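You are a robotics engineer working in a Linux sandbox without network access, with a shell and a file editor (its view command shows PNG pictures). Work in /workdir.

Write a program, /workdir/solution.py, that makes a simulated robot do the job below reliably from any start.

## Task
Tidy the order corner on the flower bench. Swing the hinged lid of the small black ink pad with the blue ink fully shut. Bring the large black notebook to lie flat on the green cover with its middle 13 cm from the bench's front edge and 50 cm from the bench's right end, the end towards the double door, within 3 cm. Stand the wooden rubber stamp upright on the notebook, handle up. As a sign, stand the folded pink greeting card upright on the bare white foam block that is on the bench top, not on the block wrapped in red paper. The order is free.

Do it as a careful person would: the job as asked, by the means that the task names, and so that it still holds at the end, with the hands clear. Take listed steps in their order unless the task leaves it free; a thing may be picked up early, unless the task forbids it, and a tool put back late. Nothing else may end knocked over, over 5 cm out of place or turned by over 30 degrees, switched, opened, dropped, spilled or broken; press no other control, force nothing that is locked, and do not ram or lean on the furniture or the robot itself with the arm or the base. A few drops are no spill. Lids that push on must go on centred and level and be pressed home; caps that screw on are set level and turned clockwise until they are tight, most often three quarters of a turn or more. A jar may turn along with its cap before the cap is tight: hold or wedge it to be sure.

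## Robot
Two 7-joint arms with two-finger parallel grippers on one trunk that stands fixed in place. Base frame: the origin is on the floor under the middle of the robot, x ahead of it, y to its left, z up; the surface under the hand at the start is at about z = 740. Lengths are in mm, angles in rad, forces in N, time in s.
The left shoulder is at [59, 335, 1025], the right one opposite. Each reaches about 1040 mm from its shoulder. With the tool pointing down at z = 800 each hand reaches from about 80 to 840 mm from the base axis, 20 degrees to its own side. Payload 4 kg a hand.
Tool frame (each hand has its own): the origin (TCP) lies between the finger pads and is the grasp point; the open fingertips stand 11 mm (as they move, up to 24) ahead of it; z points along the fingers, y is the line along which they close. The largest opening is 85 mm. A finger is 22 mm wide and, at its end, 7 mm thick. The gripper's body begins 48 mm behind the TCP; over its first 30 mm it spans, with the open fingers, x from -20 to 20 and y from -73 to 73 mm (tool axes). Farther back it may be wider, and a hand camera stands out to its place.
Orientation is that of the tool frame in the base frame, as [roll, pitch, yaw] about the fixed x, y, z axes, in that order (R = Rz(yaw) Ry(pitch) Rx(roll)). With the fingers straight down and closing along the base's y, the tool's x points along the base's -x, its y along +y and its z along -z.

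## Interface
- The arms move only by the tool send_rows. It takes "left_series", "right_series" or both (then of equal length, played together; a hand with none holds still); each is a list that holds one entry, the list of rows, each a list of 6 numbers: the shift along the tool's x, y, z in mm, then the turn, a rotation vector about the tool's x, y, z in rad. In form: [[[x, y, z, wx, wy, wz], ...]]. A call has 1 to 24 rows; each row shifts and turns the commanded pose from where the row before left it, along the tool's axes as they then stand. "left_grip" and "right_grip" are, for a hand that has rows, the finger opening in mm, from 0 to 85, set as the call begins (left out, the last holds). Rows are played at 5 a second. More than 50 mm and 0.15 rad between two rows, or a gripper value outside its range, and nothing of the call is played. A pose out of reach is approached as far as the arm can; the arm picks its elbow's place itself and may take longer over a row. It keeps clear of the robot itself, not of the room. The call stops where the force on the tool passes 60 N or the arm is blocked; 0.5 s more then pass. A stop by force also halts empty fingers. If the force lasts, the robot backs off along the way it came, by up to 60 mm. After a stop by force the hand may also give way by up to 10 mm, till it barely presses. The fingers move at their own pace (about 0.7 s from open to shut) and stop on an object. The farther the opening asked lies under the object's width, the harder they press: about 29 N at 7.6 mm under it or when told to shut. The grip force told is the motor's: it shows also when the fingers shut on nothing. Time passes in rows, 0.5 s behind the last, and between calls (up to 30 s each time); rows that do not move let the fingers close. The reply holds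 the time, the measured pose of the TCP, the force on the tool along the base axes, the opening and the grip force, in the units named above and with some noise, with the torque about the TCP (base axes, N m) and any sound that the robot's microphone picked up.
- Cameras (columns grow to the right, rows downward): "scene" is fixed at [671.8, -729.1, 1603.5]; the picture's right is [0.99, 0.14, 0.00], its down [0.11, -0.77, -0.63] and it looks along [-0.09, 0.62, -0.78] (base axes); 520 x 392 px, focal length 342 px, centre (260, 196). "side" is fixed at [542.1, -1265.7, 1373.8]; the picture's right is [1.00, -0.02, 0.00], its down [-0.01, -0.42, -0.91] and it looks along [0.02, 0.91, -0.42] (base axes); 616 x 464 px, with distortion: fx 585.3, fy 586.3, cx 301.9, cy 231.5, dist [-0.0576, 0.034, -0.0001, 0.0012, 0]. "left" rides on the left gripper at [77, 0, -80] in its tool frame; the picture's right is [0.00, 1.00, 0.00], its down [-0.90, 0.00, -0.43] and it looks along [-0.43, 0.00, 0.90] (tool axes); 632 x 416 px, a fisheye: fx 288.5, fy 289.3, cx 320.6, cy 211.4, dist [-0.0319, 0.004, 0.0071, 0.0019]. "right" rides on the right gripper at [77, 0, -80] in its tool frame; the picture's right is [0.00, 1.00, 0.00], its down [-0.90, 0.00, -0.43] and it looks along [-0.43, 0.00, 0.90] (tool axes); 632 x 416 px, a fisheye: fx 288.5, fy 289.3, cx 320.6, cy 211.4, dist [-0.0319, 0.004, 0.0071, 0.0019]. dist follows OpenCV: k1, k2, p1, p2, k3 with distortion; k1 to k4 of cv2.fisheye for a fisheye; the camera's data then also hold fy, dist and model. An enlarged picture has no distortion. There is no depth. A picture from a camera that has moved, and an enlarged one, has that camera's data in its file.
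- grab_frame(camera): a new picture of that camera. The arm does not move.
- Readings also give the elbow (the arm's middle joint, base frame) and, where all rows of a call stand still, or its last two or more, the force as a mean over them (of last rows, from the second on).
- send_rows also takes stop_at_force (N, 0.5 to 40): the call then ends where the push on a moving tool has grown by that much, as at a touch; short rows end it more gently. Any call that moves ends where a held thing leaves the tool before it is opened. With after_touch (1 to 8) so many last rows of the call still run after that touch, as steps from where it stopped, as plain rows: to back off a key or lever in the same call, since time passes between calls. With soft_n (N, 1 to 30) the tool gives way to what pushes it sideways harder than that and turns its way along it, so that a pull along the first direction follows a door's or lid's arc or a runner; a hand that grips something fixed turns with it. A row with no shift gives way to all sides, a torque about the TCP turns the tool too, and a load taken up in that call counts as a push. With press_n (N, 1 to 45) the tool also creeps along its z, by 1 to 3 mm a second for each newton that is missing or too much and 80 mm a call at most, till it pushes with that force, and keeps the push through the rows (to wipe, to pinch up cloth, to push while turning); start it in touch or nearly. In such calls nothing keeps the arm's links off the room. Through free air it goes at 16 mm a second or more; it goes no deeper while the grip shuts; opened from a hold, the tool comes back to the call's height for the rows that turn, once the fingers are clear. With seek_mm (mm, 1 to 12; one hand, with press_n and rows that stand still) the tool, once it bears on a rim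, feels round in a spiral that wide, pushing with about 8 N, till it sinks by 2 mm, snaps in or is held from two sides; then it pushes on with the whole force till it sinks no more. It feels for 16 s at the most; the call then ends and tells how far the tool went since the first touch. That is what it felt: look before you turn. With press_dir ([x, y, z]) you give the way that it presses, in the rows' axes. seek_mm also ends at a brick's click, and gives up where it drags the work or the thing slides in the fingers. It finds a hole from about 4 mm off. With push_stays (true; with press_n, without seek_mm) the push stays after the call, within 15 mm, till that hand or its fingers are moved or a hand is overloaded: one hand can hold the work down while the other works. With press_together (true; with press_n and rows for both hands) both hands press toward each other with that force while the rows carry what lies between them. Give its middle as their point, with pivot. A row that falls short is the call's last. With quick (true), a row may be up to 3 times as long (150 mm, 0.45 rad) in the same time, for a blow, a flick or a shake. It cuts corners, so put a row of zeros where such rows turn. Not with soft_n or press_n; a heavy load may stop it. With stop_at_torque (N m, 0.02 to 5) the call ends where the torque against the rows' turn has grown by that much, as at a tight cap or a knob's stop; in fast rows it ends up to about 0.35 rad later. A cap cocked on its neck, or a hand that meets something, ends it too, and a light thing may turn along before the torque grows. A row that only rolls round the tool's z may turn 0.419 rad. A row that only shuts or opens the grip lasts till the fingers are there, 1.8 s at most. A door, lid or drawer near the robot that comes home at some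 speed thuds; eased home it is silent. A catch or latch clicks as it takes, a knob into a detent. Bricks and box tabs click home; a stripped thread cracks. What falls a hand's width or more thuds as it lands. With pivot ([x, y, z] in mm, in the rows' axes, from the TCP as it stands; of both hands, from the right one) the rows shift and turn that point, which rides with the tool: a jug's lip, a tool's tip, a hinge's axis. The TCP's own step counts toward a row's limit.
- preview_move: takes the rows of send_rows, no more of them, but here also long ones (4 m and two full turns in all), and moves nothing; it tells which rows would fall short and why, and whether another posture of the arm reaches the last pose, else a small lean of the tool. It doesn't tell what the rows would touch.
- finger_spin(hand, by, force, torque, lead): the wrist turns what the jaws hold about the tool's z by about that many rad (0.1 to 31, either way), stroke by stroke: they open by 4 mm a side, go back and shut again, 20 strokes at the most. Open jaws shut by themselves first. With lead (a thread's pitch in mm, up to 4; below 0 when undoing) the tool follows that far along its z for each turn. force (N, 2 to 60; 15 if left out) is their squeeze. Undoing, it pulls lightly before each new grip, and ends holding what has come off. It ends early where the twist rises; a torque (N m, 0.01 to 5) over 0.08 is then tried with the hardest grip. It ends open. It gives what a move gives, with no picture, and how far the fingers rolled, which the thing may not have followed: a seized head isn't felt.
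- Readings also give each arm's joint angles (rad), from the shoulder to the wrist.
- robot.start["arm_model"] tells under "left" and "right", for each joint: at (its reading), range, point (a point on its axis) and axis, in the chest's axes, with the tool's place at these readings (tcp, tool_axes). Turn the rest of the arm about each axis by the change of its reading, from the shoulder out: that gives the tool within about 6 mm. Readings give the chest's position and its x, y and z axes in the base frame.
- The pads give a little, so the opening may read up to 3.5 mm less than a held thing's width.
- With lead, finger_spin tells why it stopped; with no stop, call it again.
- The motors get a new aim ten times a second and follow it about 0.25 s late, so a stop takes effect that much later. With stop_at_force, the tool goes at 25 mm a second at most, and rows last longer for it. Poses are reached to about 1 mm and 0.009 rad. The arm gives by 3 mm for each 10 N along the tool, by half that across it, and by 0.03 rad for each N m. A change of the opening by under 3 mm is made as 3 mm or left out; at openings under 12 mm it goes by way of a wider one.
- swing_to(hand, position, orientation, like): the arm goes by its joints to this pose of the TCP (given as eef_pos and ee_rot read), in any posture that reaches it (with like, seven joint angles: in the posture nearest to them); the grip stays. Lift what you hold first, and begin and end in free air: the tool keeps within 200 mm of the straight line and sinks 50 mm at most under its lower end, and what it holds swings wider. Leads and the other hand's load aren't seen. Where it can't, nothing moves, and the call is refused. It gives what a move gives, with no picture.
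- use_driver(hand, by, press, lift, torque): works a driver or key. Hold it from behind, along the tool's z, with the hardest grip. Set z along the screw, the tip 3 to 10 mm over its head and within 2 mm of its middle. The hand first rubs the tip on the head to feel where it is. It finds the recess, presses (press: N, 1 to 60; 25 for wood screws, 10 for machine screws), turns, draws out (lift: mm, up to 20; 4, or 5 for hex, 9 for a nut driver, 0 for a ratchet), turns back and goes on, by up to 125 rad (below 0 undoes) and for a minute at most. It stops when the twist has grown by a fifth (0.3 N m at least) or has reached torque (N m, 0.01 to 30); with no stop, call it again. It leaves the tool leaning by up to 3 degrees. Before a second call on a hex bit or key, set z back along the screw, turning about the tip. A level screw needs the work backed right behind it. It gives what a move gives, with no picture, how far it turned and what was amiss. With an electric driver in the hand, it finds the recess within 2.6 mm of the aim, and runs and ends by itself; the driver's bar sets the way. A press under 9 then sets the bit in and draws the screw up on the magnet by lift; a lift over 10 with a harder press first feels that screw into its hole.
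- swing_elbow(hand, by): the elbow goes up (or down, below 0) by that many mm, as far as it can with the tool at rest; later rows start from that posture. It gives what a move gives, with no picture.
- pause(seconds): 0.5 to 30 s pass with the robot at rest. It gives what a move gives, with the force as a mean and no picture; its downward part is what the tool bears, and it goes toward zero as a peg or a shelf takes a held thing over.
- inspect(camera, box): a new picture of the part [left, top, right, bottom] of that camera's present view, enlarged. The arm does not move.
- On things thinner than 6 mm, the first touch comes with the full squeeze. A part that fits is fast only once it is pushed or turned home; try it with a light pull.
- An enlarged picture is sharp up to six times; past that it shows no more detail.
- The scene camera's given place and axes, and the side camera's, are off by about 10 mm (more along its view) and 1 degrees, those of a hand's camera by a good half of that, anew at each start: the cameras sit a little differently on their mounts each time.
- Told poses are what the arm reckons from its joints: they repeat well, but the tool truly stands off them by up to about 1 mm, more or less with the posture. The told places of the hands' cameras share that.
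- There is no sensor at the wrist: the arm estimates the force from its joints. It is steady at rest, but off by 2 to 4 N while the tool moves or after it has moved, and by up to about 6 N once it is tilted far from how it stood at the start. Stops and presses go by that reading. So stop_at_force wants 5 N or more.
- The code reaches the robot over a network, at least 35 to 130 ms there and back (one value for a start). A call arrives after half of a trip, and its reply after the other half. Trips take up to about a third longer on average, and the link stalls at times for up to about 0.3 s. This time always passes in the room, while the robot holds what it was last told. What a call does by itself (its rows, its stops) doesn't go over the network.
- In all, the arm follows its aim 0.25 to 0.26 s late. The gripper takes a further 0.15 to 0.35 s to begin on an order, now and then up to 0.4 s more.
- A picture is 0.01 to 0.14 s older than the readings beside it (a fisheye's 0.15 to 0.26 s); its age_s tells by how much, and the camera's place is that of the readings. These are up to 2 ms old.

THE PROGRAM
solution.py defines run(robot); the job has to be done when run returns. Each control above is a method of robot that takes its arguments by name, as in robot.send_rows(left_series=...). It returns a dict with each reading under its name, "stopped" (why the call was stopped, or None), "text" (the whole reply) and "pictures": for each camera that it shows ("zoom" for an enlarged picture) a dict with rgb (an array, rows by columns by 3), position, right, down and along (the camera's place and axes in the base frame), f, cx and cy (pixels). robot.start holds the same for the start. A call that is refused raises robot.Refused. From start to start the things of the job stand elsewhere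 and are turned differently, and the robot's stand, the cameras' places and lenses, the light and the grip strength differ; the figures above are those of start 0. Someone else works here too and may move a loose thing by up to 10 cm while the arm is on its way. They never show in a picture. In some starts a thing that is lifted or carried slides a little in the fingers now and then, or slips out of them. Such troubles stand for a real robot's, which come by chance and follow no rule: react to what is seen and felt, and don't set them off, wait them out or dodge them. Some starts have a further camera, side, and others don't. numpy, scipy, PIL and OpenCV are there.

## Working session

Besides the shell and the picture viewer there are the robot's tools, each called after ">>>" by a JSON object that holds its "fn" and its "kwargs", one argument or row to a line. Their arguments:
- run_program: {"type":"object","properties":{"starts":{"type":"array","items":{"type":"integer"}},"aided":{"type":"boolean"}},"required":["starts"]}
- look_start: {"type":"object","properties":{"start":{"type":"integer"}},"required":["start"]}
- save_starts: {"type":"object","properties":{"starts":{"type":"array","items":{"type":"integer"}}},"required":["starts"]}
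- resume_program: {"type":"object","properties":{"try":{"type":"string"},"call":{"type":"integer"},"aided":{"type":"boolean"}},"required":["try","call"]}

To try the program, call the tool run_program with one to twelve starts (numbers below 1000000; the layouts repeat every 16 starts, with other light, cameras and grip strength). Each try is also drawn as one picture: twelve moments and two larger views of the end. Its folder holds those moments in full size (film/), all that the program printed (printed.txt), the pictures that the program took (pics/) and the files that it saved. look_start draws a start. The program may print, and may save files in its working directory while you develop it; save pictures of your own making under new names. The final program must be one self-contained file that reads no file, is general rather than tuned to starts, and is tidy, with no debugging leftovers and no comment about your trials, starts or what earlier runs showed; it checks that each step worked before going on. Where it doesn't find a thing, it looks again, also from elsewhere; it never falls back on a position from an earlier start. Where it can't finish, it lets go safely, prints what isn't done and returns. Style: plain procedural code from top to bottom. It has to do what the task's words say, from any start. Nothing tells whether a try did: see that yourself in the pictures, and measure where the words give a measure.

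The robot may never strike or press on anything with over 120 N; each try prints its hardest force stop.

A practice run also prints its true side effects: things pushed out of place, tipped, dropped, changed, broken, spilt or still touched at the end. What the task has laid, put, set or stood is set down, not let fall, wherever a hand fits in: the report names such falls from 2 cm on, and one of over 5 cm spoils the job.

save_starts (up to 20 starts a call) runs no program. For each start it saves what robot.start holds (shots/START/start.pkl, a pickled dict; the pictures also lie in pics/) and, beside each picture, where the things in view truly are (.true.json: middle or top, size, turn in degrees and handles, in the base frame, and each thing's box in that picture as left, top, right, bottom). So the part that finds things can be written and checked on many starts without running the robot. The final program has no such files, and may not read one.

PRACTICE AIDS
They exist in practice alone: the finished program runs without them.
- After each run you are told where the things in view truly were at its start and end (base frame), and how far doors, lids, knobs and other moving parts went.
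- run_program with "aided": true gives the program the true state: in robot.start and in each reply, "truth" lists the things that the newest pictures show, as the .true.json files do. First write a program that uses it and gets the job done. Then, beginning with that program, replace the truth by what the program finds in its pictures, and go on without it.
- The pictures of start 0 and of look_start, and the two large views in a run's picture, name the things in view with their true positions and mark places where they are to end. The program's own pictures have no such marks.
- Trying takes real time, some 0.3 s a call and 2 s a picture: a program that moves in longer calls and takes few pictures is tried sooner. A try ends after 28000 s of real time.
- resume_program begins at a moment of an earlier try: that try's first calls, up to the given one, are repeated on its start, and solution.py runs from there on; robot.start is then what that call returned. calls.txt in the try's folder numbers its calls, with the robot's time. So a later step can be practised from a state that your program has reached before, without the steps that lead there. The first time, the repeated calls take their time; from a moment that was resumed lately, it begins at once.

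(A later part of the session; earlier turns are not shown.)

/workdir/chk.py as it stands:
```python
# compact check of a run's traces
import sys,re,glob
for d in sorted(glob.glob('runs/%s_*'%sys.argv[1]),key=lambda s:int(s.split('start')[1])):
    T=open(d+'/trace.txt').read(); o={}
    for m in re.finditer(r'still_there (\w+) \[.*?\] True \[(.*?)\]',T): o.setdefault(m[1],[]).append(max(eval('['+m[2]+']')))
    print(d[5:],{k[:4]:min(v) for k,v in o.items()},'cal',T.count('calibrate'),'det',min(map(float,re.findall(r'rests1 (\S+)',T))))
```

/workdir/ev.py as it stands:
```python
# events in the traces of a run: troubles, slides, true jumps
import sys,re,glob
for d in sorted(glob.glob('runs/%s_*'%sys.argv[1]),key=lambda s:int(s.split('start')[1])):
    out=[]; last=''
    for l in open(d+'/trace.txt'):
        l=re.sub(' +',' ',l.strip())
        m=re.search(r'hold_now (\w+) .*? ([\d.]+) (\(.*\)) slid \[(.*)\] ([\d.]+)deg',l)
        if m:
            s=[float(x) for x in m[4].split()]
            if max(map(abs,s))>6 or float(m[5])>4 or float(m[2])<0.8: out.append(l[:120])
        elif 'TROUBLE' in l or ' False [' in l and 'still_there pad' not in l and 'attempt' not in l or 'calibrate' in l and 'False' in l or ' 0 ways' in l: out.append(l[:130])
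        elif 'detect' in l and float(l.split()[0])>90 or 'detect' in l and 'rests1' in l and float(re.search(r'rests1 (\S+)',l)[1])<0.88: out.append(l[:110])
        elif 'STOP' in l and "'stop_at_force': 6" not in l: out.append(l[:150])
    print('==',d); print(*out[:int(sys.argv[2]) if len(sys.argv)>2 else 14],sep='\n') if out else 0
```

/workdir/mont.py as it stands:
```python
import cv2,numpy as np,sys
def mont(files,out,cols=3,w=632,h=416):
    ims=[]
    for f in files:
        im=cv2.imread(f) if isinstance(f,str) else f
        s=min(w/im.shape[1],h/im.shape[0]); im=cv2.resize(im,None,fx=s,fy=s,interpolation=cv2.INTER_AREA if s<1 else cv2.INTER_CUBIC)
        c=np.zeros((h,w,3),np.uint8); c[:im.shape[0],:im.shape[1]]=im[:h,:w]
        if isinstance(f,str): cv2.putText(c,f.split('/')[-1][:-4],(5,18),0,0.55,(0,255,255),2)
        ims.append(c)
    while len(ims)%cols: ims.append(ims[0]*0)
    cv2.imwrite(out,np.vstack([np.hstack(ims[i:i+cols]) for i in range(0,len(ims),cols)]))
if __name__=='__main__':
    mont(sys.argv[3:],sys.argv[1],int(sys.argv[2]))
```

>>> {"fn": "run_program", "kwargs": {
  "starts": [200,211,212,213,214,215,216,217,218,219,220,221]
}}

```text
start 200: the program ran to its end; ended at 430 s after 242 calls; force stops 0; side effects: none; picture: runs/020_start200/film.png
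truly, at the start (base frame, mm): ink pad lid middle [636.0, -310.0, 788.0], turned to 110.2 degrees (shut 0.0, open 150.0); notebook middle [532.0, 135.0, 746.0], turned -60.0 degrees; green bench cover top [512.0, -124.0, 740.0], turned -90.0 degrees; rubber stamp middle [434.0, -259.0, 779.0], turned -112.0 degrees; greeting card middle [468.0, 384.0, 814.0], turned 103.0 degrees; foam block middle [859.0, 226.0, 763.0], turned -54.0 degrees; ink pad middle [580.0, -310.0, 747.0], turned 0.0 degrees
truly, at the end (base frame, mm): ink pad lid middle [579.0, -310.0, 760.0], turned to -0.0 degrees (shut 0.0, open 150.0); notebook middle [512.0, -75.0, 746.0], turned -54.0 degrees; green bench cover top [512.0, -124.0, 740.0], turned -90.0 degrees; rubber stamp middle [513.0, -79.0, 792.0], turned -97.0 degrees; greeting card middle [848.0, 222.0, 860.0], turned 111.0 degrees; foam block middle [859.0, 226.0, 763.0], turned -54.0 degrees; ink pad middle [579.0, -310.0, 747.0], turned 0.0 degrees; strip of tape middle [392.0, 608.0, 740.0], its own corners [[362.0, 615.0, 740.0], [362.0, 604.0, 740.0], [422.0, 600.0, 740.0], [422.0, 612.0, 740.0]], 100% lying open
truly, parts that move: ink pad lid turns from 0 (shut) to 150 (open) degrees: 110.2 at the start, -0 to 110.2 on the way, -0 at the end; tool drawer slides from 0 (shut) to 300 (open) mm: 0 at the start, 0 to 0 on the way, 0 at the end; ribbon drawer slides from 0 (shut) to 300 (open) mm: 0 at the start, 0 to 0 on the way, 0 at the end
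lay_notebook: the notebook is not where it was
All done.
t=430 calls=242 pictures=82

start 211: the program ran to its end; ended at 387 s after 218 calls; force stops 0; side effects: none; picture: runs/020_start211/film.png
truly, at the start (base frame, mm): ink pad lid middle [686.0, -310.0, 788.0], turned to 110.2 degrees (shut 0.0, open 150.0); notebook middle [532.0, 20.0, 746.0], turned -60.0 degrees; green bench cover top [562.0, -124.0, 740.0], turned -90.0 degrees; rubber stamp middle [707.0, -517.0, 779.0], turned 144.0 degrees; greeting card middle [616.0, 432.0, 814.0], turned 148.0 degrees; foam block middle [909.0, 226.0, 763.0], turned -54.0 degrees; ink pad middle [630.0, -310.0, 747.0], turned 0.0 degrees; tool drawer middle [625.0, -248.0, 617.0], slid to 0.0 (shut 0.0, open 300.0)
truly, at the end (base frame, mm): ink pad lid middle [629.0, -310.0, 760.0], turned to -0.0 degrees (shut 0.0, open 150.0); notebook middle [566.0, -73.0, 746.0], turned -59.0 degrees; green bench cover top [562.0, -124.0, 740.0], turned -90.0 degrees; rubber stamp middle [566.0, -75.0, 792.0], turned 142.0 degrees; greeting card middle [898.0, 220.0, 860.0], turned 137.0 degrees; foam block middle [909.0, 226.0, 763.0], turned -54.0 degrees; ink pad middle [630.0, -310.0, 747.0], turned 0.0 degrees
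truly, parts that move: ink pad lid turns from 0 (shut) to 150 (open) degrees: 110.2 at the start, -0 to 110.2 on the way, -0 at the end; tool drawer slides from 0 (shut) to 300 (open) mm: 0 at the start, 0 to 0 on the way, 0 at the end; ribbon drawer slides from 0 (shut) to 300 (open) mm: 0 at the start, 0 to 0 on the way, 0 at the end
All done.
t=387 calls=218 pictures=78

start 212: the program ran to its end; ended at 351 s after 208 calls; force stops 0; side effects: none; picture: runs/020_start212/film.png
truly, at the start (base frame, mm): ink pad lid middle [636.0, -260.0, 788.0], turned to 110.2 degrees (shut 0.0, open 150.0); notebook middle [477.0, 113.0, 746.0], turned -60.0 degrees; green bench cover top [512.0, -74.0, 740.0], turned -90.0 degrees; rubber stamp middle [606.0, -402.0, 779.0], turned 15.0 degrees; greeting card middle [441.0, 337.0, 814.0], turned -123.0 degrees; foam block middle [859.0, 276.0, 763.0], turned -54.0 degrees; ink pad middle [580.0, -260.0, 747.0], turned 0.0 degrees; tool drawer middle [575.0, -198.0, 617.0], slid to 0.0 (shut 0.0, open 300.0); gold wrapping sheet middle [787.0, -373.0, 747.0], its own corners [[699.0, -301.0, 750.0], [715.0, -462.0, 740.0], [874.0, -448.0, 740.0], [860.0, -284.0, 740.0]], 100% lying open; black paper offcut middle [807.0, -197.0, 744.0], its own corners [[733.0, -140.0, 756.0], [750.0, -255.0, 751.0], [875.0, -279.0, 741.0], [869.0, -115.0, 740.0]], 100% lying open
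truly, at the end (base frame, mm): ink pad lid middle [578.0, -260.0, 760.0], turned to -0.0 degrees (shut 0.0, open 150.0); notebook middle [511.0, -26.0, 746.0], turned -59.0 degrees; green bench cover top [512.0, -74.0, 740.0], turned -90.0 degrees; rubber stamp middle [512.0, -29.0, 792.0], turned 25.0 degrees; greeting card middle [852.0, 267.0, 860.0], turned 147.0 degrees; foam block middle [859.0, 276.0, 763.0], turned -54.0 degrees; ink pad middle [579.0, -260.0, 747.0], turned 0.0 degrees
truly, parts that move: ink pad lid turns from 0 (shut) to 150 (open) degrees: 110.2 at the start, -0 to 110.2 on the way, -0 at the end; tool drawer slides from 0 (shut) to 300 (open) mm: 0 at the start, 0 to 0 on the way, 0 at the end; ribbon drawer slides from 0 (shut) to 300 (open) mm: 0 at the start, 0 to 0 on the way, 0 at the end
All done.
t=350 calls=208 pictures=74

start 213: the program ran to its end; ended at 380 s after 212 calls; force stops 0; side effects: none; picture: runs/020_start213/film.png
truly, at the start (base frame, mm): ink pad lid middle [636.0, -210.0, 788.0], turned to 110.2 degrees (shut 0.0, open 150.0); notebook middle [505.0, 233.0, 746.0], turned -60.0 degrees; green bench cover top [512.0, -24.0, 740.0], turned -90.0 degrees; rubber stamp middle [434.0, -191.0, 779.0], turned 65.0 degrees; greeting card middle [516.0, 567.0, 814.0], turned -124.0 degrees; foam block middle [859.0, 326.0, 763.0], turned -54.0 degrees; ink pad middle [580.0, -210.0, 747.0], turned 0.0 degrees; ribbon drawer middle [575.0, 395.0, 617.0], slid to 0.0 (shut 0.0, open 300.0)
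truly, at the end (base frame, mm): ink pad lid middle [579.0, -210.0, 760.0], turned to -0.0 degrees (shut 0.0, open 150.0); notebook middle [508.0, 28.0, 746.0], turned -45.0 degrees; green bench cover top [512.0, -24.0, 740.0], turned -90.0 degrees; rubber stamp middle [512.0, 28.0, 792.0], turned 66.0 degrees; greeting card middle [855.0, 315.0, 860.0], turned 166.0 degrees; foam block middle [859.0, 326.0, 763.0], turned -54.0 degrees; ink pad middle [580.0, -210.0, 747.0], turned 0.0 degrees
truly, parts that move: ink pad lid turns from 0 (shut) to 150 (open) degrees: 110.2 at the start, -0 to 110.2 on the way, -0 at the end; ribbon drawer slides from 0 (shut) to 300 (open) mm: 0 at the start, 0 to 0 on the way, 0 at the end; tool drawer slides from 0 (shut) to 300 (open) mm: 0 at the start, 0 to 0 on the way, 0 at the end
All done.
t=380 calls=212 pictures=73

start 214: the program ran to its end; ended at 372 s after 210 calls; force stops 0; side effects: none; picture: runs/020_start214/film.png
truly, at the start (base frame, mm): ink pad lid middle [636.0, -310.0, 788.0], turned to 110.2 degrees (shut 0.0, open 150.0); notebook middle [485.0, 79.0, 746.0], turned -60.0 degrees; green bench cover top [512.0, -124.0, 740.0], turned -90.0 degrees; rubber stamp middle [623.0, -458.0, 779.0], turned 151.0 degrees; greeting card middle [663.0, 450.0, 814.0], turned 110.0 degrees; foam block middle [859.0, 226.0, 763.0], turned -54.0 degrees; ink pad middle [580.0, -310.0, 747.0], turned 0.0 degrees; tool drawer middle [575.0, -248.0, 617.0], slid to 0.0 (shut 0.0, open 300.0)
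truly, at the end (base frame, mm): ink pad lid middle [579.0, -310.0, 760.0], turned to -0.0 degrees (shut 0.0, open 150.0); notebook middle [510.0, -75.0, 746.0], turned -43.0 degrees; green bench cover top [512.0, -124.0, 740.0], turned -90.0 degrees; rubber stamp middle [511.0, -78.0, 792.0], turned 162.0 degrees; greeting card middle [849.0, 224.0, 860.0], turned 120.0 degrees; foam block middle [860.0, 226.0, 763.0], turned -54.0 degrees; ink pad middle [580.0, -310.0, 747.0], turned 0.0 degrees
truly, parts that move: ink pad lid turns from 0 (shut) to 150 (open) degrees: 110.2 at the start, -0 to 110.2 on the way, -0 at the end; tool drawer slides from 0 (shut) to 300 (open) mm: 0 at the start, 0 to 0 on the way, 0 at the end; ribbon drawer slides from 0 (shut) to 300 (open) mm: 0 at the start, 0 to 0 on the way, 0 at the end
All done.
t=372 calls=210 pictures=73

start 215: the program ran to its end; ended at 421 s after 243 calls; force stops 0; side effects: none; picture: runs/020_start215/film.png
truly, at the start (base frame, mm): ink pad lid middle [586.0, -260.0, 788.0], turned to 110.2 degrees (shut 0.0, open 150.0); notebook middle [536.0, 139.0, 746.0], turned -60.0 degrees; green bench cover top [462.0, -74.0, 740.0], turned -90.0 degrees; rubber stamp middle [516.0, -481.0, 779.0], turned 51.0 degrees; greeting card middle [501.0, 558.0, 814.0], turned -60.0 degrees; foam block middle [809.0, 276.0, 763.0], turned -54.0 degrees; ink pad middle [530.0, -260.0, 747.0], turned 0.0 degrees; gold wrapping sheet middle [737.0, -373.0, 747.0], its own corners [[649.0, -301.0, 750.0], [665.0, -462.0, 740.0], [824.0, -448.0, 740.0], [810.0, -284.0, 740.0]], 100% lying open; ribbon drawer middle [525.0, 345.0, 617.0], slid to 0.0 (shut 0.0, open 300.0); black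 paper offcut middle [757.0, -197.0, 744.0], its own corners [[683.0, -140.0, 756.0], [700.0, -255.0, 751.0], [825.0, -279.0, 741.0], [819.0, -115.0, 740.0]], 100% lying open
truly, at the end (base frame, mm): ink pad lid middle [528.0, -260.0, 760.0], turned to -0.0 degrees (shut 0.0, open 150.0); notebook middle [463.0, -19.0, 746.0], turned -40.0 degrees; green bench cover top [462.0, -74.0, 740.0], turned -90.0 degrees; rubber stamp middle [466.0, -17.0, 792.0], turned 60.0 degrees; greeting card middle [817.0, 267.0, 860.0], turned -129.0 degrees; foam block middle [809.0, 276.0, 763.0], turned -54.0 degrees; ink pad middle [529.0, -260.0, 747.0], turned 0.0 degrees
truly, parts that move: ink pad lid turns from 0 (shut) to 150 (open) degrees: 110.2 at the start, -0 to 110.2 on the way, -0 at the end; ribbon drawer slides from 0 (shut) to 300 (open) mm: 0 at the start, 0 to 0 on the way, 0 at the end; tool drawer slides from 0 (shut) to 300 (open) mm: 0 at the start, 0 to 0 on the way, 0 at the end
lay_notebook: the notebook is not where it was
All done.
t=421 calls=243 pictures=85

start 216: the program ran to its end; ended at 375 s after 212 calls; force stops 0; side effects: none; picture: runs/020_start216/film.png
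truly, at the start (base frame, mm): ink pad lid middle [636.0, -310.0, 788.0], turned to 110.2 degrees (shut 0.0, open 150.0); notebook middle [532.0, 135.0, 746.0], turned -60.0 degrees; green bench cover top [512.0, -124.0, 740.0], turned -90.0 degrees; rubber stamp middle [434.0, -259.0, 779.0], turned -112.0 degrees; greeting card middle [468.0, 384.0, 814.0], turned 103.0 degrees; foam block middle [859.0, 226.0, 763.0], turned -54.0 degrees; ink pad middle [580.0, -310.0, 747.0], turned 0.0 degrees; tool drawer middle [575.0, -248.0, 617.0], slid to 0.0 (shut 0.0, open 300.0); black paper offcut middle [807.0, -247.0, 744.0], its own corners [[733.0, -190.0, 756.0], [750.0, -305.0, 751.0], [875.0, -329.0, 741.0], [869.0, -165.0, 740.0]], 100% lying open; gold wrapping sheet middle [787.0, -423.0, 747.0], its own corners [[699.0, -351.0, 750.0], [715.0, -512.0, 740.0], [874.0, -498.0, 740.0], [860.0, -334.0, 740.0]], 100% lying open
truly, at the end (base frame, mm): ink pad lid middle [578.0, -310.0, 760.0], turned to -0.0 degrees (shut 0.0, open 150.0); notebook middle [513.0, -76.0, 746.0], turned -54.0 degrees; green bench cover top [512.0, -124.0, 740.0], turned -90.0 degrees; rubber stamp middle [516.0, -77.0, 792.0], turned -105.0 degrees; greeting card middle [848.0, 224.0, 860.0], turned 112.0 degrees; foam block middle [860.0, 226.0, 763.0], turned -54.0 degrees; ink pad middle [579.0, -310.0, 747.0], turned 0.0 degrees
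truly, parts that move: ink pad lid turns from 0 (shut) to 150 (open) degrees: 110.2 at the start, -0 to 110.2 on the way, -0 at the end; tool drawer slides from 0 (shut) to 300 (open) mm: 0 at the start, 0 to 0 on the way, 0 at the end; ribbon drawer slides from 0 (shut) to 300 (open) mm: 0 at the start, 0 to 0 on the way, 0 at the end
All done.
t=375 calls=212 pictures=74

start 217: the program ran to its end; ended at 404 s after 234 calls; force stops 0; side effects: none; picture: runs/020_start217/film.png
truly, at the start (base frame, mm): ink pad lid middle [586.0, -260.0, 788.0], turned to 110.2 degrees (shut 0.0, open 150.0); notebook middle [519.0, 29.0, 746.0], turned -60.0 degrees; green bench cover top [462.0, -74.0, 740.0], turned -90.0 degrees; rubber stamp middle [380.0, -396.0, 779.0], turned -83.0 degrees; greeting card middle [497.0, 500.0, 814.0], turned 114.0 degrees; foam block middle [809.0, 276.0, 763.0], turned -54.0 degrees; ink pad middle [530.0, -260.0, 747.0], turned 0.0 degrees
truly, at the end (base frame, mm): ink pad lid middle [529.0, -260.0, 760.0], turned to -0.0 degrees (shut 0.0, open 150.0); notebook middle [463.0, -30.0, 746.0], turned -60.0 degrees; green bench cover top [462.0, -74.0, 740.0], turned -90.0 degrees; rubber stamp middle [467.0, -33.0, 792.0], turned -93.0 degrees; greeting card middle [799.0, 272.0, 860.0], turned 123.0 degrees; foam block middle [809.0, 276.0, 763.0], turned -54.0 degrees; ink pad middle [530.0, -260.0, 747.0], turned 0.0 degrees
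truly, parts that move: ink pad lid turns from 0 (shut) to 150 (open) degrees: 110.2 at the start, -0 to 110.2 on the way, -0 at the end; tool drawer slides from 0 (shut) to 300 (open) mm: 0 at the start, 0 to 0 on the way, 0 at the end; ribbon drawer slides from 0 (shut) to 300 (open) mm: 0 at the start, 0 to 0 on the way, 0 at the end
lay_notebook: the notebook is not where it was
All done.
t=404 calls=234 pictures=81

start 218: the program ran to its end; ended at 381 s after 232 calls; force stops 0; side effects: none; picture: runs/020_start218/film.png
truly, at the start (base frame, mm): ink pad lid middle [636.0, -260.0, 788.0], turned to 110.2 degrees (shut 0.0, open 150.0); notebook middle [475.0, 61.0, 746.0], turned -60.0 degrees; green bench cover top [512.0, -74.0, 740.0], turned -90.0 degrees; rubber stamp middle [424.0, -213.0, 779.0], turned -156.0 degrees; greeting card middle [558.0, 470.0, 814.0], turned 115.0 degrees; foam block middle [859.0, 276.0, 763.0], turned -54.0 degrees; ink pad middle [580.0, -260.0, 747.0], turned 0.0 degrees; black paper offcut middle [807.0, -197.0, 744.0], its own corners [[733.0, -140.0, 756.0], [750.0, -255.0, 751.0], [875.0, -279.0, 741.0], [869.0, -115.0, 740.0]], 100% lying open; tool drawer middle [575.0, -198.0, 617.0], slid to 0.0 (shut 0.0, open 300.0); gold wrapping sheet middle [787.0, -373.0, 747.0], its own corners [[699.0, -301.0, 750.0], [715.0, -462.0, 740.0], [874.0, -448.0, 740.0], [860.0, -284.0, 740.0]], 100% lying open
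truly, at the end (base frame, mm): ink pad lid middle [579.0, -260.0, 760.0], turned to -0.0 degrees (shut 0.0, open 150.0); notebook middle [514.0, -26.0, 746.0], turned -62.0 degrees; green bench cover top [512.0, -74.0, 740.0], turned -90.0 degrees; rubber stamp middle [516.0, -29.0, 792.0], turned -143.0 degrees; greeting card middle [846.0, 273.0, 860.0], turned 126.0 degrees; foam block middle [860.0, 276.0, 763.0], turned -54.0 degrees; ink pad middle [580.0, -260.0, 747.0], turned 0.0 degrees; strip of tape middle [396.0, 606.0, 740.0], its own corners [[366.0, 609.0, 740.0], [367.0, 597.0, 740.0], [427.0, 603.0, 740.0], [425.0, 615.0, 740.0]], 100% lying open
truly, parts that move: ink pad lid turns from 0 (shut) to 150 (open) degrees: 110.2 at the start, -0 to 110.2 on the way, -0 at the end; tool drawer slides from 0 (shut) to 300 (open) mm: 0 at the start, 0 to 0 on the way, 0 at the end; ribbon drawer slides from 0 (shut) to 300 (open) mm: 0 at the start, 0 to 0 on the way, 0 at the end
lay_notebook: the notebook is not where it was
All done.
t=381 calls=232 pictures=79

start 219: the program ran to its end; ended at 362 s after 214 calls; force stops 0; side effects: none; picture: runs/020_start219/film.png
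truly, at the start (base frame, mm): ink pad lid middle [636.0, -260.0, 788.0], turned to 110.2 degrees (shut 0.0, open 150.0); notebook middle [524.0, 85.0, 746.0], turned -60.0 degrees; green bench cover top [512.0, -74.0, 740.0], turned -90.0 degrees; rubber stamp middle [540.0, -472.0, 779.0], turned 22.0 degrees; greeting card middle [430.0, 353.0, 814.0], turned -103.0 degrees; foam block middle [859.0, 276.0, 763.0], turned -54.0 degrees; ink pad middle [580.0, -260.0, 747.0], turned 0.0 degrees; tool drawer middle [575.0, -198.0, 617.0], slid to 0.0 (shut 0.0, open 300.0); black paper offcut middle [807.0, -197.0, 744.0], its own corners [[733.0, -140.0, 756.0], [750.0, -255.0, 751.0], [875.0, -279.0, 741.0], [869.0, -115.0, 740.0]], 100% lying open; gold wrapping sheet middle [787.0, -373.0, 747.0], its own corners [[699.0, -301.0, 750.0], [715.0, -462.0, 740.0], [874.0, -448.0, 740.0], [860.0, -284.0, 740.0]], 100% lying open; short maroon offcut middle [836.0, -209.0, 742.0], its own corners [[795.0, -181.0, 742.0], [780.0, -256.0, 748.0], [891.0, -284.0, 741.0], [878.0, -115.0, 740.0]], 100% lying open
truly, at the end (base frame, mm): ink pad lid middle [579.0, -260.0, 760.0], turned to -0.0 degrees (shut 0.0, open 150.0); notebook middle [512.0, -25.0, 746.0], turned -48.0 degrees; green bench cover top [512.0, -74.0, 740.0], turned -90.0 degrees; rubber stamp middle [513.0, -24.0, 792.0], turned 29.0 degrees; greeting card middle [851.0, 268.0, 860.0], turned 146.0 degrees; foam block middle [860.0, 276.0, 763.0], turned -54.0 degrees; ink pad middle [580.0, -260.0, 747.0], turned 0.0 degrees
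truly, parts that move: ink pad lid turns from 0 (shut) to 150 (open) degrees: 110.2 at the start, -0 to 110.2 on the way, -0 at the end; tool drawer slides from 0 (shut) to 300 (open) mm: 0 at the start, 0 to 0 on the way, 0 at the end; ribbon drawer slides from 0 (shut) to 300 (open) mm: 0 at the start, 0 to 0 on the way, 0 at the end
All done.
t=362 calls=214 pictures=78

start 220: the program ran to its end; ended at 383 s after 217 calls; force stops 0; side effects: none; picture: runs/020_start220/film.png
truly, at the start (base frame, mm): ink pad lid middle [636.0, -260.0, 788.0], turned to 110.2 degrees (shut 0.0, open 150.0); notebook middle [586.0, -58.0, 746.0], turned -60.0 degrees; green bench cover top [512.0, -74.0, 740.0], turned -90.0 degrees; rubber stamp middle [632.0, -484.0, 779.0], turned 113.0 degrees; greeting card middle [446.0, 219.0, 814.0], turned -134.0 degrees; foam block middle [859.0, 276.0, 763.0], turned -54.0 degrees; ink pad middle [580.0, -260.0, 747.0], turned 0.0 degrees; gold wrapping sheet middle [787.0, -373.0, 747.0], its own corners [[699.0, -301.0, 750.0], [715.0, -462.0, 740.0], [874.0, -448.0, 740.0], [860.0, -284.0, 740.0]], 100% lying open; small grey offcut middle [840.0, -443.0, 747.0], its own corners [[817.0, -378.0, 754.0], [821.0, -446.0, 745.0], [862.0, -554.0, 741.0], [860.0, -393.0, 753.0]], 100% lying open; tool drawer middle [575.0, -198.0, 617.0], slid to 0.0 (shut 0.0, open 300.0)
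truly, at the end (base frame, mm): ink pad lid middle [579.0, -260.0, 760.0], turned to -0.0 degrees (shut 0.0, open 150.0); notebook middle [507.0, -27.0, 746.0], turned -57.0 degrees; green bench cover top [512.0, -74.0, 740.0], turned -90.0 degrees; rubber stamp middle [508.0, -31.0, 792.0], turned 104.0 degrees; greeting card middle [854.0, 266.0, 860.0], turned 156.0 degrees; foam block middle [859.0, 276.0, 763.0], turned -54.0 degrees; ink pad middle [580.0, -260.0, 747.0], turned 0.0 degrees
truly, parts that move: ink pad lid turns from 0 (shut) to 150 (open) degrees: 110.2 at the start, -0 to 110.2 on the way, -0 at the end; tool drawer slides from 0 (shut) to 300 (open) mm: 0 at the start, 0 to 0 on the way, 0 at the end; ribbon drawer slides from 0 (shut) to 300 (open) mm: 0 at the start, 0 to 0 on the way, 0 at the end
All done.
t=383 calls=217 pictures=78

start 221: the program ran to its end; ended at 382 s after 212 calls; force stops 0; side effects: none; picture: runs/020_start221/film.png
truly, at the start (base frame, mm): ink pad lid middle [636.0, -260.0, 788.0], turned to 110.2 degrees (shut 0.0, open 150.0); notebook middle [538.0, 69.0, 746.0], turned -60.0 degrees; green bench cover top [512.0, -74.0, 740.0], turned -90.0 degrees; rubber stamp middle [640.0, -359.0, 779.0], turned 146.0 degrees; greeting card middle [562.0, 493.0, 814.0], turned 71.0 degrees; foam block middle [859.0, 276.0, 763.0], turned -54.0 degrees; ink pad middle [580.0, -260.0, 747.0], turned 0.0 degrees; tool drawer middle [575.0, -198.0, 617.0], slid to 0.0 (shut 0.0, open 300.0); gold wrapping sheet middle [787.0, -373.0, 747.0], its own corners [[699.0, -301.0, 750.0], [715.0, -462.0, 740.0], [874.0, -448.0, 740.0], [860.0, -284.0, 740.0]], 100% lying open
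truly, at the end (base frame, mm): ink pad lid middle [578.0, -260.0, 760.0], turned to -0.0 degrees (shut 0.0, open 150.0); notebook middle [515.0, -26.0, 746.0], turned -54.0 degrees; green bench cover top [512.0, -74.0, 740.0], turned -90.0 degrees; rubber stamp middle [521.0, -26.0, 792.0], turned 138.0 degrees; greeting card middle [858.0, 265.0, 860.0], turned -179.0 degrees; foam block middle [859.0, 276.0, 763.0], turned -54.0 degrees; ink pad middle [579.0, -260.0, 747.0], turned 0.0 degrees; strip of tape middle [396.0, 606.0, 740.0], its own corners [[366.0, 609.0, 740.0], [367.0, 597.0, 740.0], [427.0, 603.0, 740.0], [425.0, 615.0, 740.0]], 100% lying open
truly, parts that move: ink pad lid turns from 0 (shut) to 150 (open) degrees: 110.2 at the start, -0 to 110.2 on the way, -0 at the end; tool drawer slides from 0 (shut) to 300 (open) mm: 0 at the start, 0 to 0 on the way, 0 at the end; ribbon drawer slides from 0 (shut) to 300 (open) mm: 0 at the start, 0 to 0 on the way, 0 at the end
All done.
t=382 calls=212 pictures=76
```

```bash
cd /workdir && python3 chk.py 020 && python3 ev.py 020 6 | cut -c1-140
```

```text
020_start200 {'pad': 0.93, 'foam': 0.97, 'card': 0.98, 'note': 0.86, 'stam': 0.96} cal 2 det 0.98
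020_start211 {'pad': 0.89, 'foam': 0.86, 'card': 0.97, 'note': 0.94, 'stam': 0.97} cal 2 det 0.96
020_start212 {'pad': 0.94, 'foam': 0.96, 'card': 0.97, 'note': 0.98, 'stam': 0.93} cal 2 det 0.98
020_start213 {'pad': 0.95, 'foam': 1.0, 'card': 0.97, 'note': 0.97, 'stam': 0.94} cal 2 det 0.95
020_start214 {'pad': 0.9, 'foam': 0.94, 'card': 1.0, 'note': 0.97, 'stam': 0.98} cal 2 det 0.96
020_start215 {'pad': 0.91, 'foam': 1.0, 'card': 0.97, 'note': 0.91, 'stam': 0.98} cal 2 det 0.96
020_start216 {'pad': 0.9, 'foam': 0.94, 'card': 0.95, 'note': 0.96, 'stam': 0.98} cal 2 det 0.99
020_start217 {'pad': 0.92, 'foam': 0.95, 'card': 0.96, 'note': 0.88, 'stam': 0.91} cal 2 det 0.9
020_start218 {'pad': 0.97, 'foam': 0.96, 'card': 0.95, 'note': 0.97, 'stam': 0.98} cal 2 det 0.98
020_start219 {'pad': 0.93, 'foam': 0.92, 'card': 0.94, 'note': 0.97, 'stam': 0.97} cal 2 det 0.99
020_start220 {'pad': 0.94, 'foam': 1.0, 'card': 0.94, 'note': 0.98, 'stam': 0.97} cal 2 det 0.98
020_start221 {'pad': 0.92, 'foam': 1.0, 'card': 0.97, 'note': 0.96, 'stam': 0.98} cal 2 det 0.96
== runs/020_start200
252.2 #135 still_there notebook [49] False [0.37] (535.0 132.7 740.0 h121 l0)
252.2 #135 !!!! TROUBLE the notebook is not where it was like 0.92
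260.9 #140 still_there notebook [50] False [0.4] (535.0 132.7 740.0 h121 l0)
270.6 #144 detect notebook [50, 51] rests1 1.00 (582.7 178.8 740.0 h120 l0)
== runs/020_start211
188.0 #93 hold_now card [33, 34] 0.87 (769.9 320.3 753.8 h157 l2) slid [-40. 0. 15.] 1.8deg
328.1 #181 hold_now stamp [66, 67] 0.96 (567.3 -83.4 760.7 h141 l2) slid [ 8. 1.3 12. ] 2.2deg
== runs/020_start212
302.2 #171 hold_now stamp [62, 63] 0.93 (514.4 -26.8 757.1 h25 l3) slid [ 2.5 0.5 16. ] 2.5deg
== runs/020_start213
252.1 #139 still_there notebook [48] False [0.63] (509.0 19.3 740.0 h120 l0)
264.2 #143 detect notebook [48, 49] rests1 0.99 (509.0 25.9 740.0 h-44 l0)
== runs/020_start214
248.2 #135 still_there notebook [46] False [0.61] (511.6 -78.6 740.0 h120 l0)
258.7 #139 detect notebook [46, 47] rests1 0.96 (510.9 -79.3 740.0 h137 l0)
== runs/020_start215
235.4 #129 still_there notebook [47] False [0.22] (537.6 135.4 740.0 h120 l0)
235.4 #129 !!!! TROUBLE the notebook is not where it was like 1.00
242.3 #134 still_there notebook [48] False [0.24] (537.6 135.4 740.0 h120 l0)
252.2 #138 detect notebook [48, 49] rests1 0.96 (473.5 206.1 740.0 h121 l0)
298.9 #165 still_there notebook [56] False [0.58] (462.6 -27.8 740.0 h121 l0)
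311.3 #169 detect notebook [56, 57] rests1 0.97 (463.1 -21.6 740.0 h140 l0) [1.5s]
== runs/020_start216
182.3 #89 hold_now card [31, 32] 0.99 (593.5 334.9 745.6 h122 l1) slid [-16.5 1. 18.5] 1.0deg
== runs/020_start217
243.6 #128 still_there notebook [46] False [0.35] (519.2 27.7 740.0 h120 l0)
243.6 #128 !!!! TROUBLE the notebook is not where it was like 0.99
250.4 #133 still_there notebook [47] False [0.38] (519.2 27.7 740.0 h120 l0)
261.9 #137 detect notebook [47, 48] rests1 0.90 (449.9 10.7 740.0 h120 l0) [1.7s]
339.4 #188 hold_now stamp [63, 64] 0.95 (375.9 -396.6 757.8 h96 l6) slid [4.5 0.5 0. ] 6.6deg
== runs/020_start218
230.2 #128 still_there notebook [46] False [0.29] (474.5 58.5 740.0 h120 l0)
230.2 #128 !!!! TROUBLE the notebook is not where it was like 0.97
239.6 #133 still_there notebook [47] False [0.35] (474.5 58.5 740.0 h120 l0)
247.0 #137 detect notebook [47, 48] rests1 1.00 (494.6 -3.5 740.0 h117 l0)
== runs/020_start219
== runs/020_start220
== runs/020_start221
320.7 #172 hold_now stamp [62, 63] 0.73 (515.7 -30.4 758.5 h134 l10) slid [ 5.5 -1.5 14. ] 9.7deg
326.5 #175 hold_now stamp [64, 65] 0.85 (518.9 -29.3 770.7 h135 l6) slid [-6. -0.3 2. ] 6.0deg
```

View /workdir/runs/020_start215/film.png

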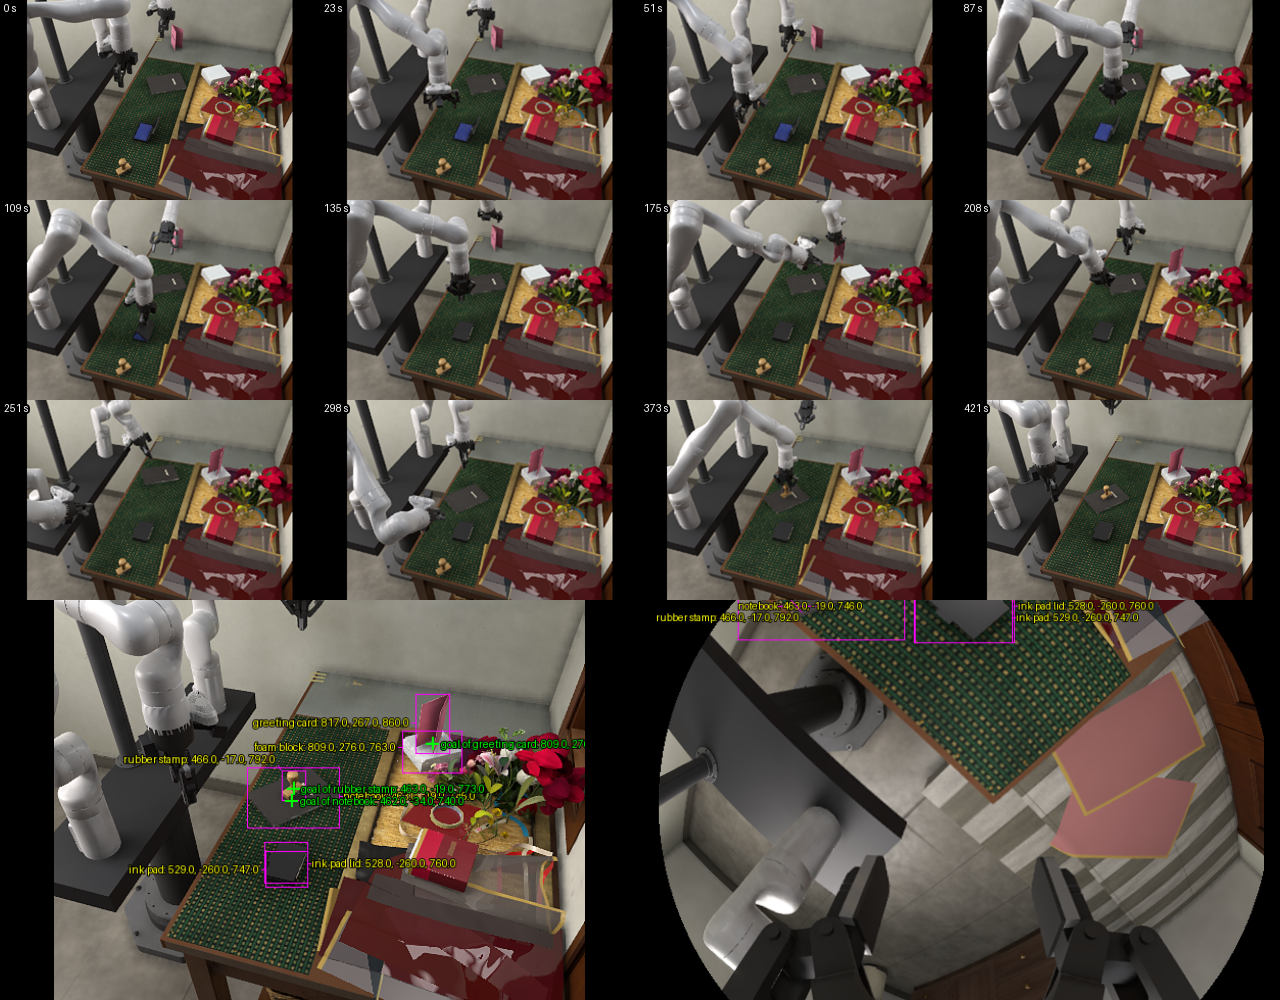

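```bash
cd /workdir && sed -n '/get_ready card/,/attempt stand_card/p' runs/020_start211/trace.txt | tail -22 | sed 's/  */ /g' | cut -c1-150; echo; sed -n '/get_ready stamp/,/attempt stand_stamp/p' runs/020_start221/trace.txt | tail -17 | sed 's/  */ /g' | cut -c1-150; python3 off.py runs/020_start221 v/a.png stamp:61 stamp:62 stamp:63 stamp:64 stamp:65 stamp:66
```

```text
 172.8 #80 still_there card [25, 26] True [0.91, 0.97] (624.8 440.9 740.0 h164 l0) 
 175.5 #81 send_rows left 8 {'stop_at_force': 8} [591.6, 427.0, 860.9] F [-0.4, -1.3, -2.1] gap 19.5 
 175.5 #83 still_there card [27, 28] True [0.81, 0.97] (625.3 440.4 740.0 h165 l0) 
 177.9 #84 send_rows left 4 {'left_grip': 0.0} [591.6, 427.0, 861.0] F [-0.4, -1.2, -2.1] gap 1.3 
 179.9 #85 send_rows left 7 {} [591.0, 426.6, 888.7] F [-0.6, -0.1, -3.2] gap 1.3 
 179.9 #87 hold_now card [29, 30] 0.80 (626.6 440.1 766.7 h165 l0) slid [1. 0.2 2. ] 0.0deg 
 183.8 #88 send_rows left 14 {} [679.9, 360.6, 906.8] F [0.3, -0.2, -3.2] gap 1.3 
 183.8 #90 hold_now card [31, 32] 0.80 (718.6 372.4 784.5 h161 l1) slid [ 0. -0. 1.] 0.5deg 
 188.0 #91 send_rows left 15 {} [752.8, 307.4, 910.6] F [-2.8, 0.5, 3.2] gap 2.0 
 188.0 #93 hold_now card [33, 34] 0.87 (769.9 320.3 753.8 h157 l2) slid [-40. 0. 15.] 1.8deg 
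 192.2 #94 send_rows left 15 {} [825.9, 258.6, 967.3] F [-0.7, -0.7, -3.0] gap 1.3 
 192.2 #96 hold_now card [35, 36] 0.99 (839.1 268.2 806.6 h156 l1) slid [-3. -0.3 2. ] 1.7deg 
 197.2 #97 send_rows left 19 {} [901.5, 211.9, 974.6] F [-0.8, -0.7, -0.7] gap 1.3 
 197.2 #99 hold_now card [37, 38] 0.99 (913.9 221.4 813.8 h153 l0) slid [-0. 0.2 -0. ] 0.3deg 
 197.2 #99 still_there foam [37, 38] True [0.97, 1.0] (910.7 225.5 740.0 h126 l0) 
 200.0 #100 send_rows left 7 {'stop_at_force': 6} [902.3, 212.9, 957.2] F [0.1, 1.1, -2.1] gap 1.3 
 200.0 #102 hold_now card [39, 40] 0.99 (915.0 223.7 795.7 h153 l0) slid [ 0. -0.2 1. ] 0.0deg 
 202.5 #103 send_rows left 7 {'stop_at_force': 6} [902.4, 213.6, 945.4] F [1.8, 0.7, 0.0] gap 1.3 
 204.3 #104 send_rows left 4 {'left_grip': 24.0} [902.2, 214.0, 945.0] F [1.0, -0.1, -0.9] gap 24.1 
 207.1 #105 send_rows left 11 {} [859.0, 223.1, 1012.1] F [-0.4, -0.3, -2.3] gap 24.1 
 208.2 #106 send_rows left 3 {} [859.1, 223.0, 1011.9] F [-0.4, -0.4, -2.2] gap 24.1 
 208.2 #106 attempt stand_card -> False [8.0s]

 310.3 #164 send_rows right 13 {} [601.8, -258.8, 836.2] F [-0.6, -1.4, 0.6] gap 30.8 
 310.3 #166 hold_now stamp [58, 59] 0.97 (602.2 -258.8 779.5 h141 l2) slid [ 0.5 -0. 2.5] 1.6deg 
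 315.6 #167 send_rows right 19 {} [558.8, -143.4, 838.0] F [-0.1, -1.1, 0.7] gap 30.8 
 315.6 #169 hold_now stamp [60, 61] 0.95 (558.6 -142.6 781.3 h138 l1) slid [-0. 0. -0.] 0.0deg 
 320.7 #170 send_rows right 19 {} [516.9, -28.4, 828.5] F [0.7, -2.5, 1.1] gap 31.2 
 320.7 #172 hold_now stamp [62, 63] 0.73 (515.7 -30.4 758.5 h134 l10) slid [ 5.5 -1.5 14. ] 9.7deg 
 320.7 #172 still_there notebook [62, 63] True [0.98, 0.97] (518.8 -30.7 740.0 h126 l0) 
 326.5 #173 send_rows right 20 {} [524.1, -39.8, 841.7] F [-1.7, 0.0, 1.8] gap 31.2 
 326.5 #175 hold_now stamp [64, 65] 0.85 (518.9 -29.3 770.7 h135 l6) slid [-6. -0.3 2. ] 6.0deg 
 326.5 #175 still_there notebook [64, 65] True [0.99, 0.99] (518.3 -30.2 740.0 h126 l0) 
 329.3 #176 send_rows right 5 {'stop_at_force': 6} [521.3, -34.5, 834.5] F [-1.4, -1.5, 0.3] gap 31.2 
 329.3 #178 hold_now stamp [66, 67] 0.93 (518.8 -30.6 760.6 h135 l4) slid [-5. 0.3 2. ] 3.5deg 
 332.0 #179 send_rows right 7 {'stop_at_force': 6} [519.0, -29.2, 829.0] F [-0.1, -0.9, 1.7] gap 31.2 STOP stopped in row 6 (right hand): the force on
 334.1 #180 send_rows right 4 {'right_grip': 64.0} [519.0, -29.1, 829.0] F [-0.1, -1.1, 1.4] gap 64.0 
 336.9 #181 send_rows right 11 {} [520.7, -33.2, 908.8] F [-0.7, -0.3, -0.5] gap 64.0 
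 338.3 #182 send_rows right 4 {} [521.1, -33.2, 939.3] F [-2.0, -1.1, 0.4] gap 64.0 
 338.3 #182 attempt stand_stamp -> False [10.9s]
stamp:61 0.95
stamp:62 0.86
stamp:63 0.67
stamp:64 0.84
stamp:65 0.8
stamp:66 0.79
```

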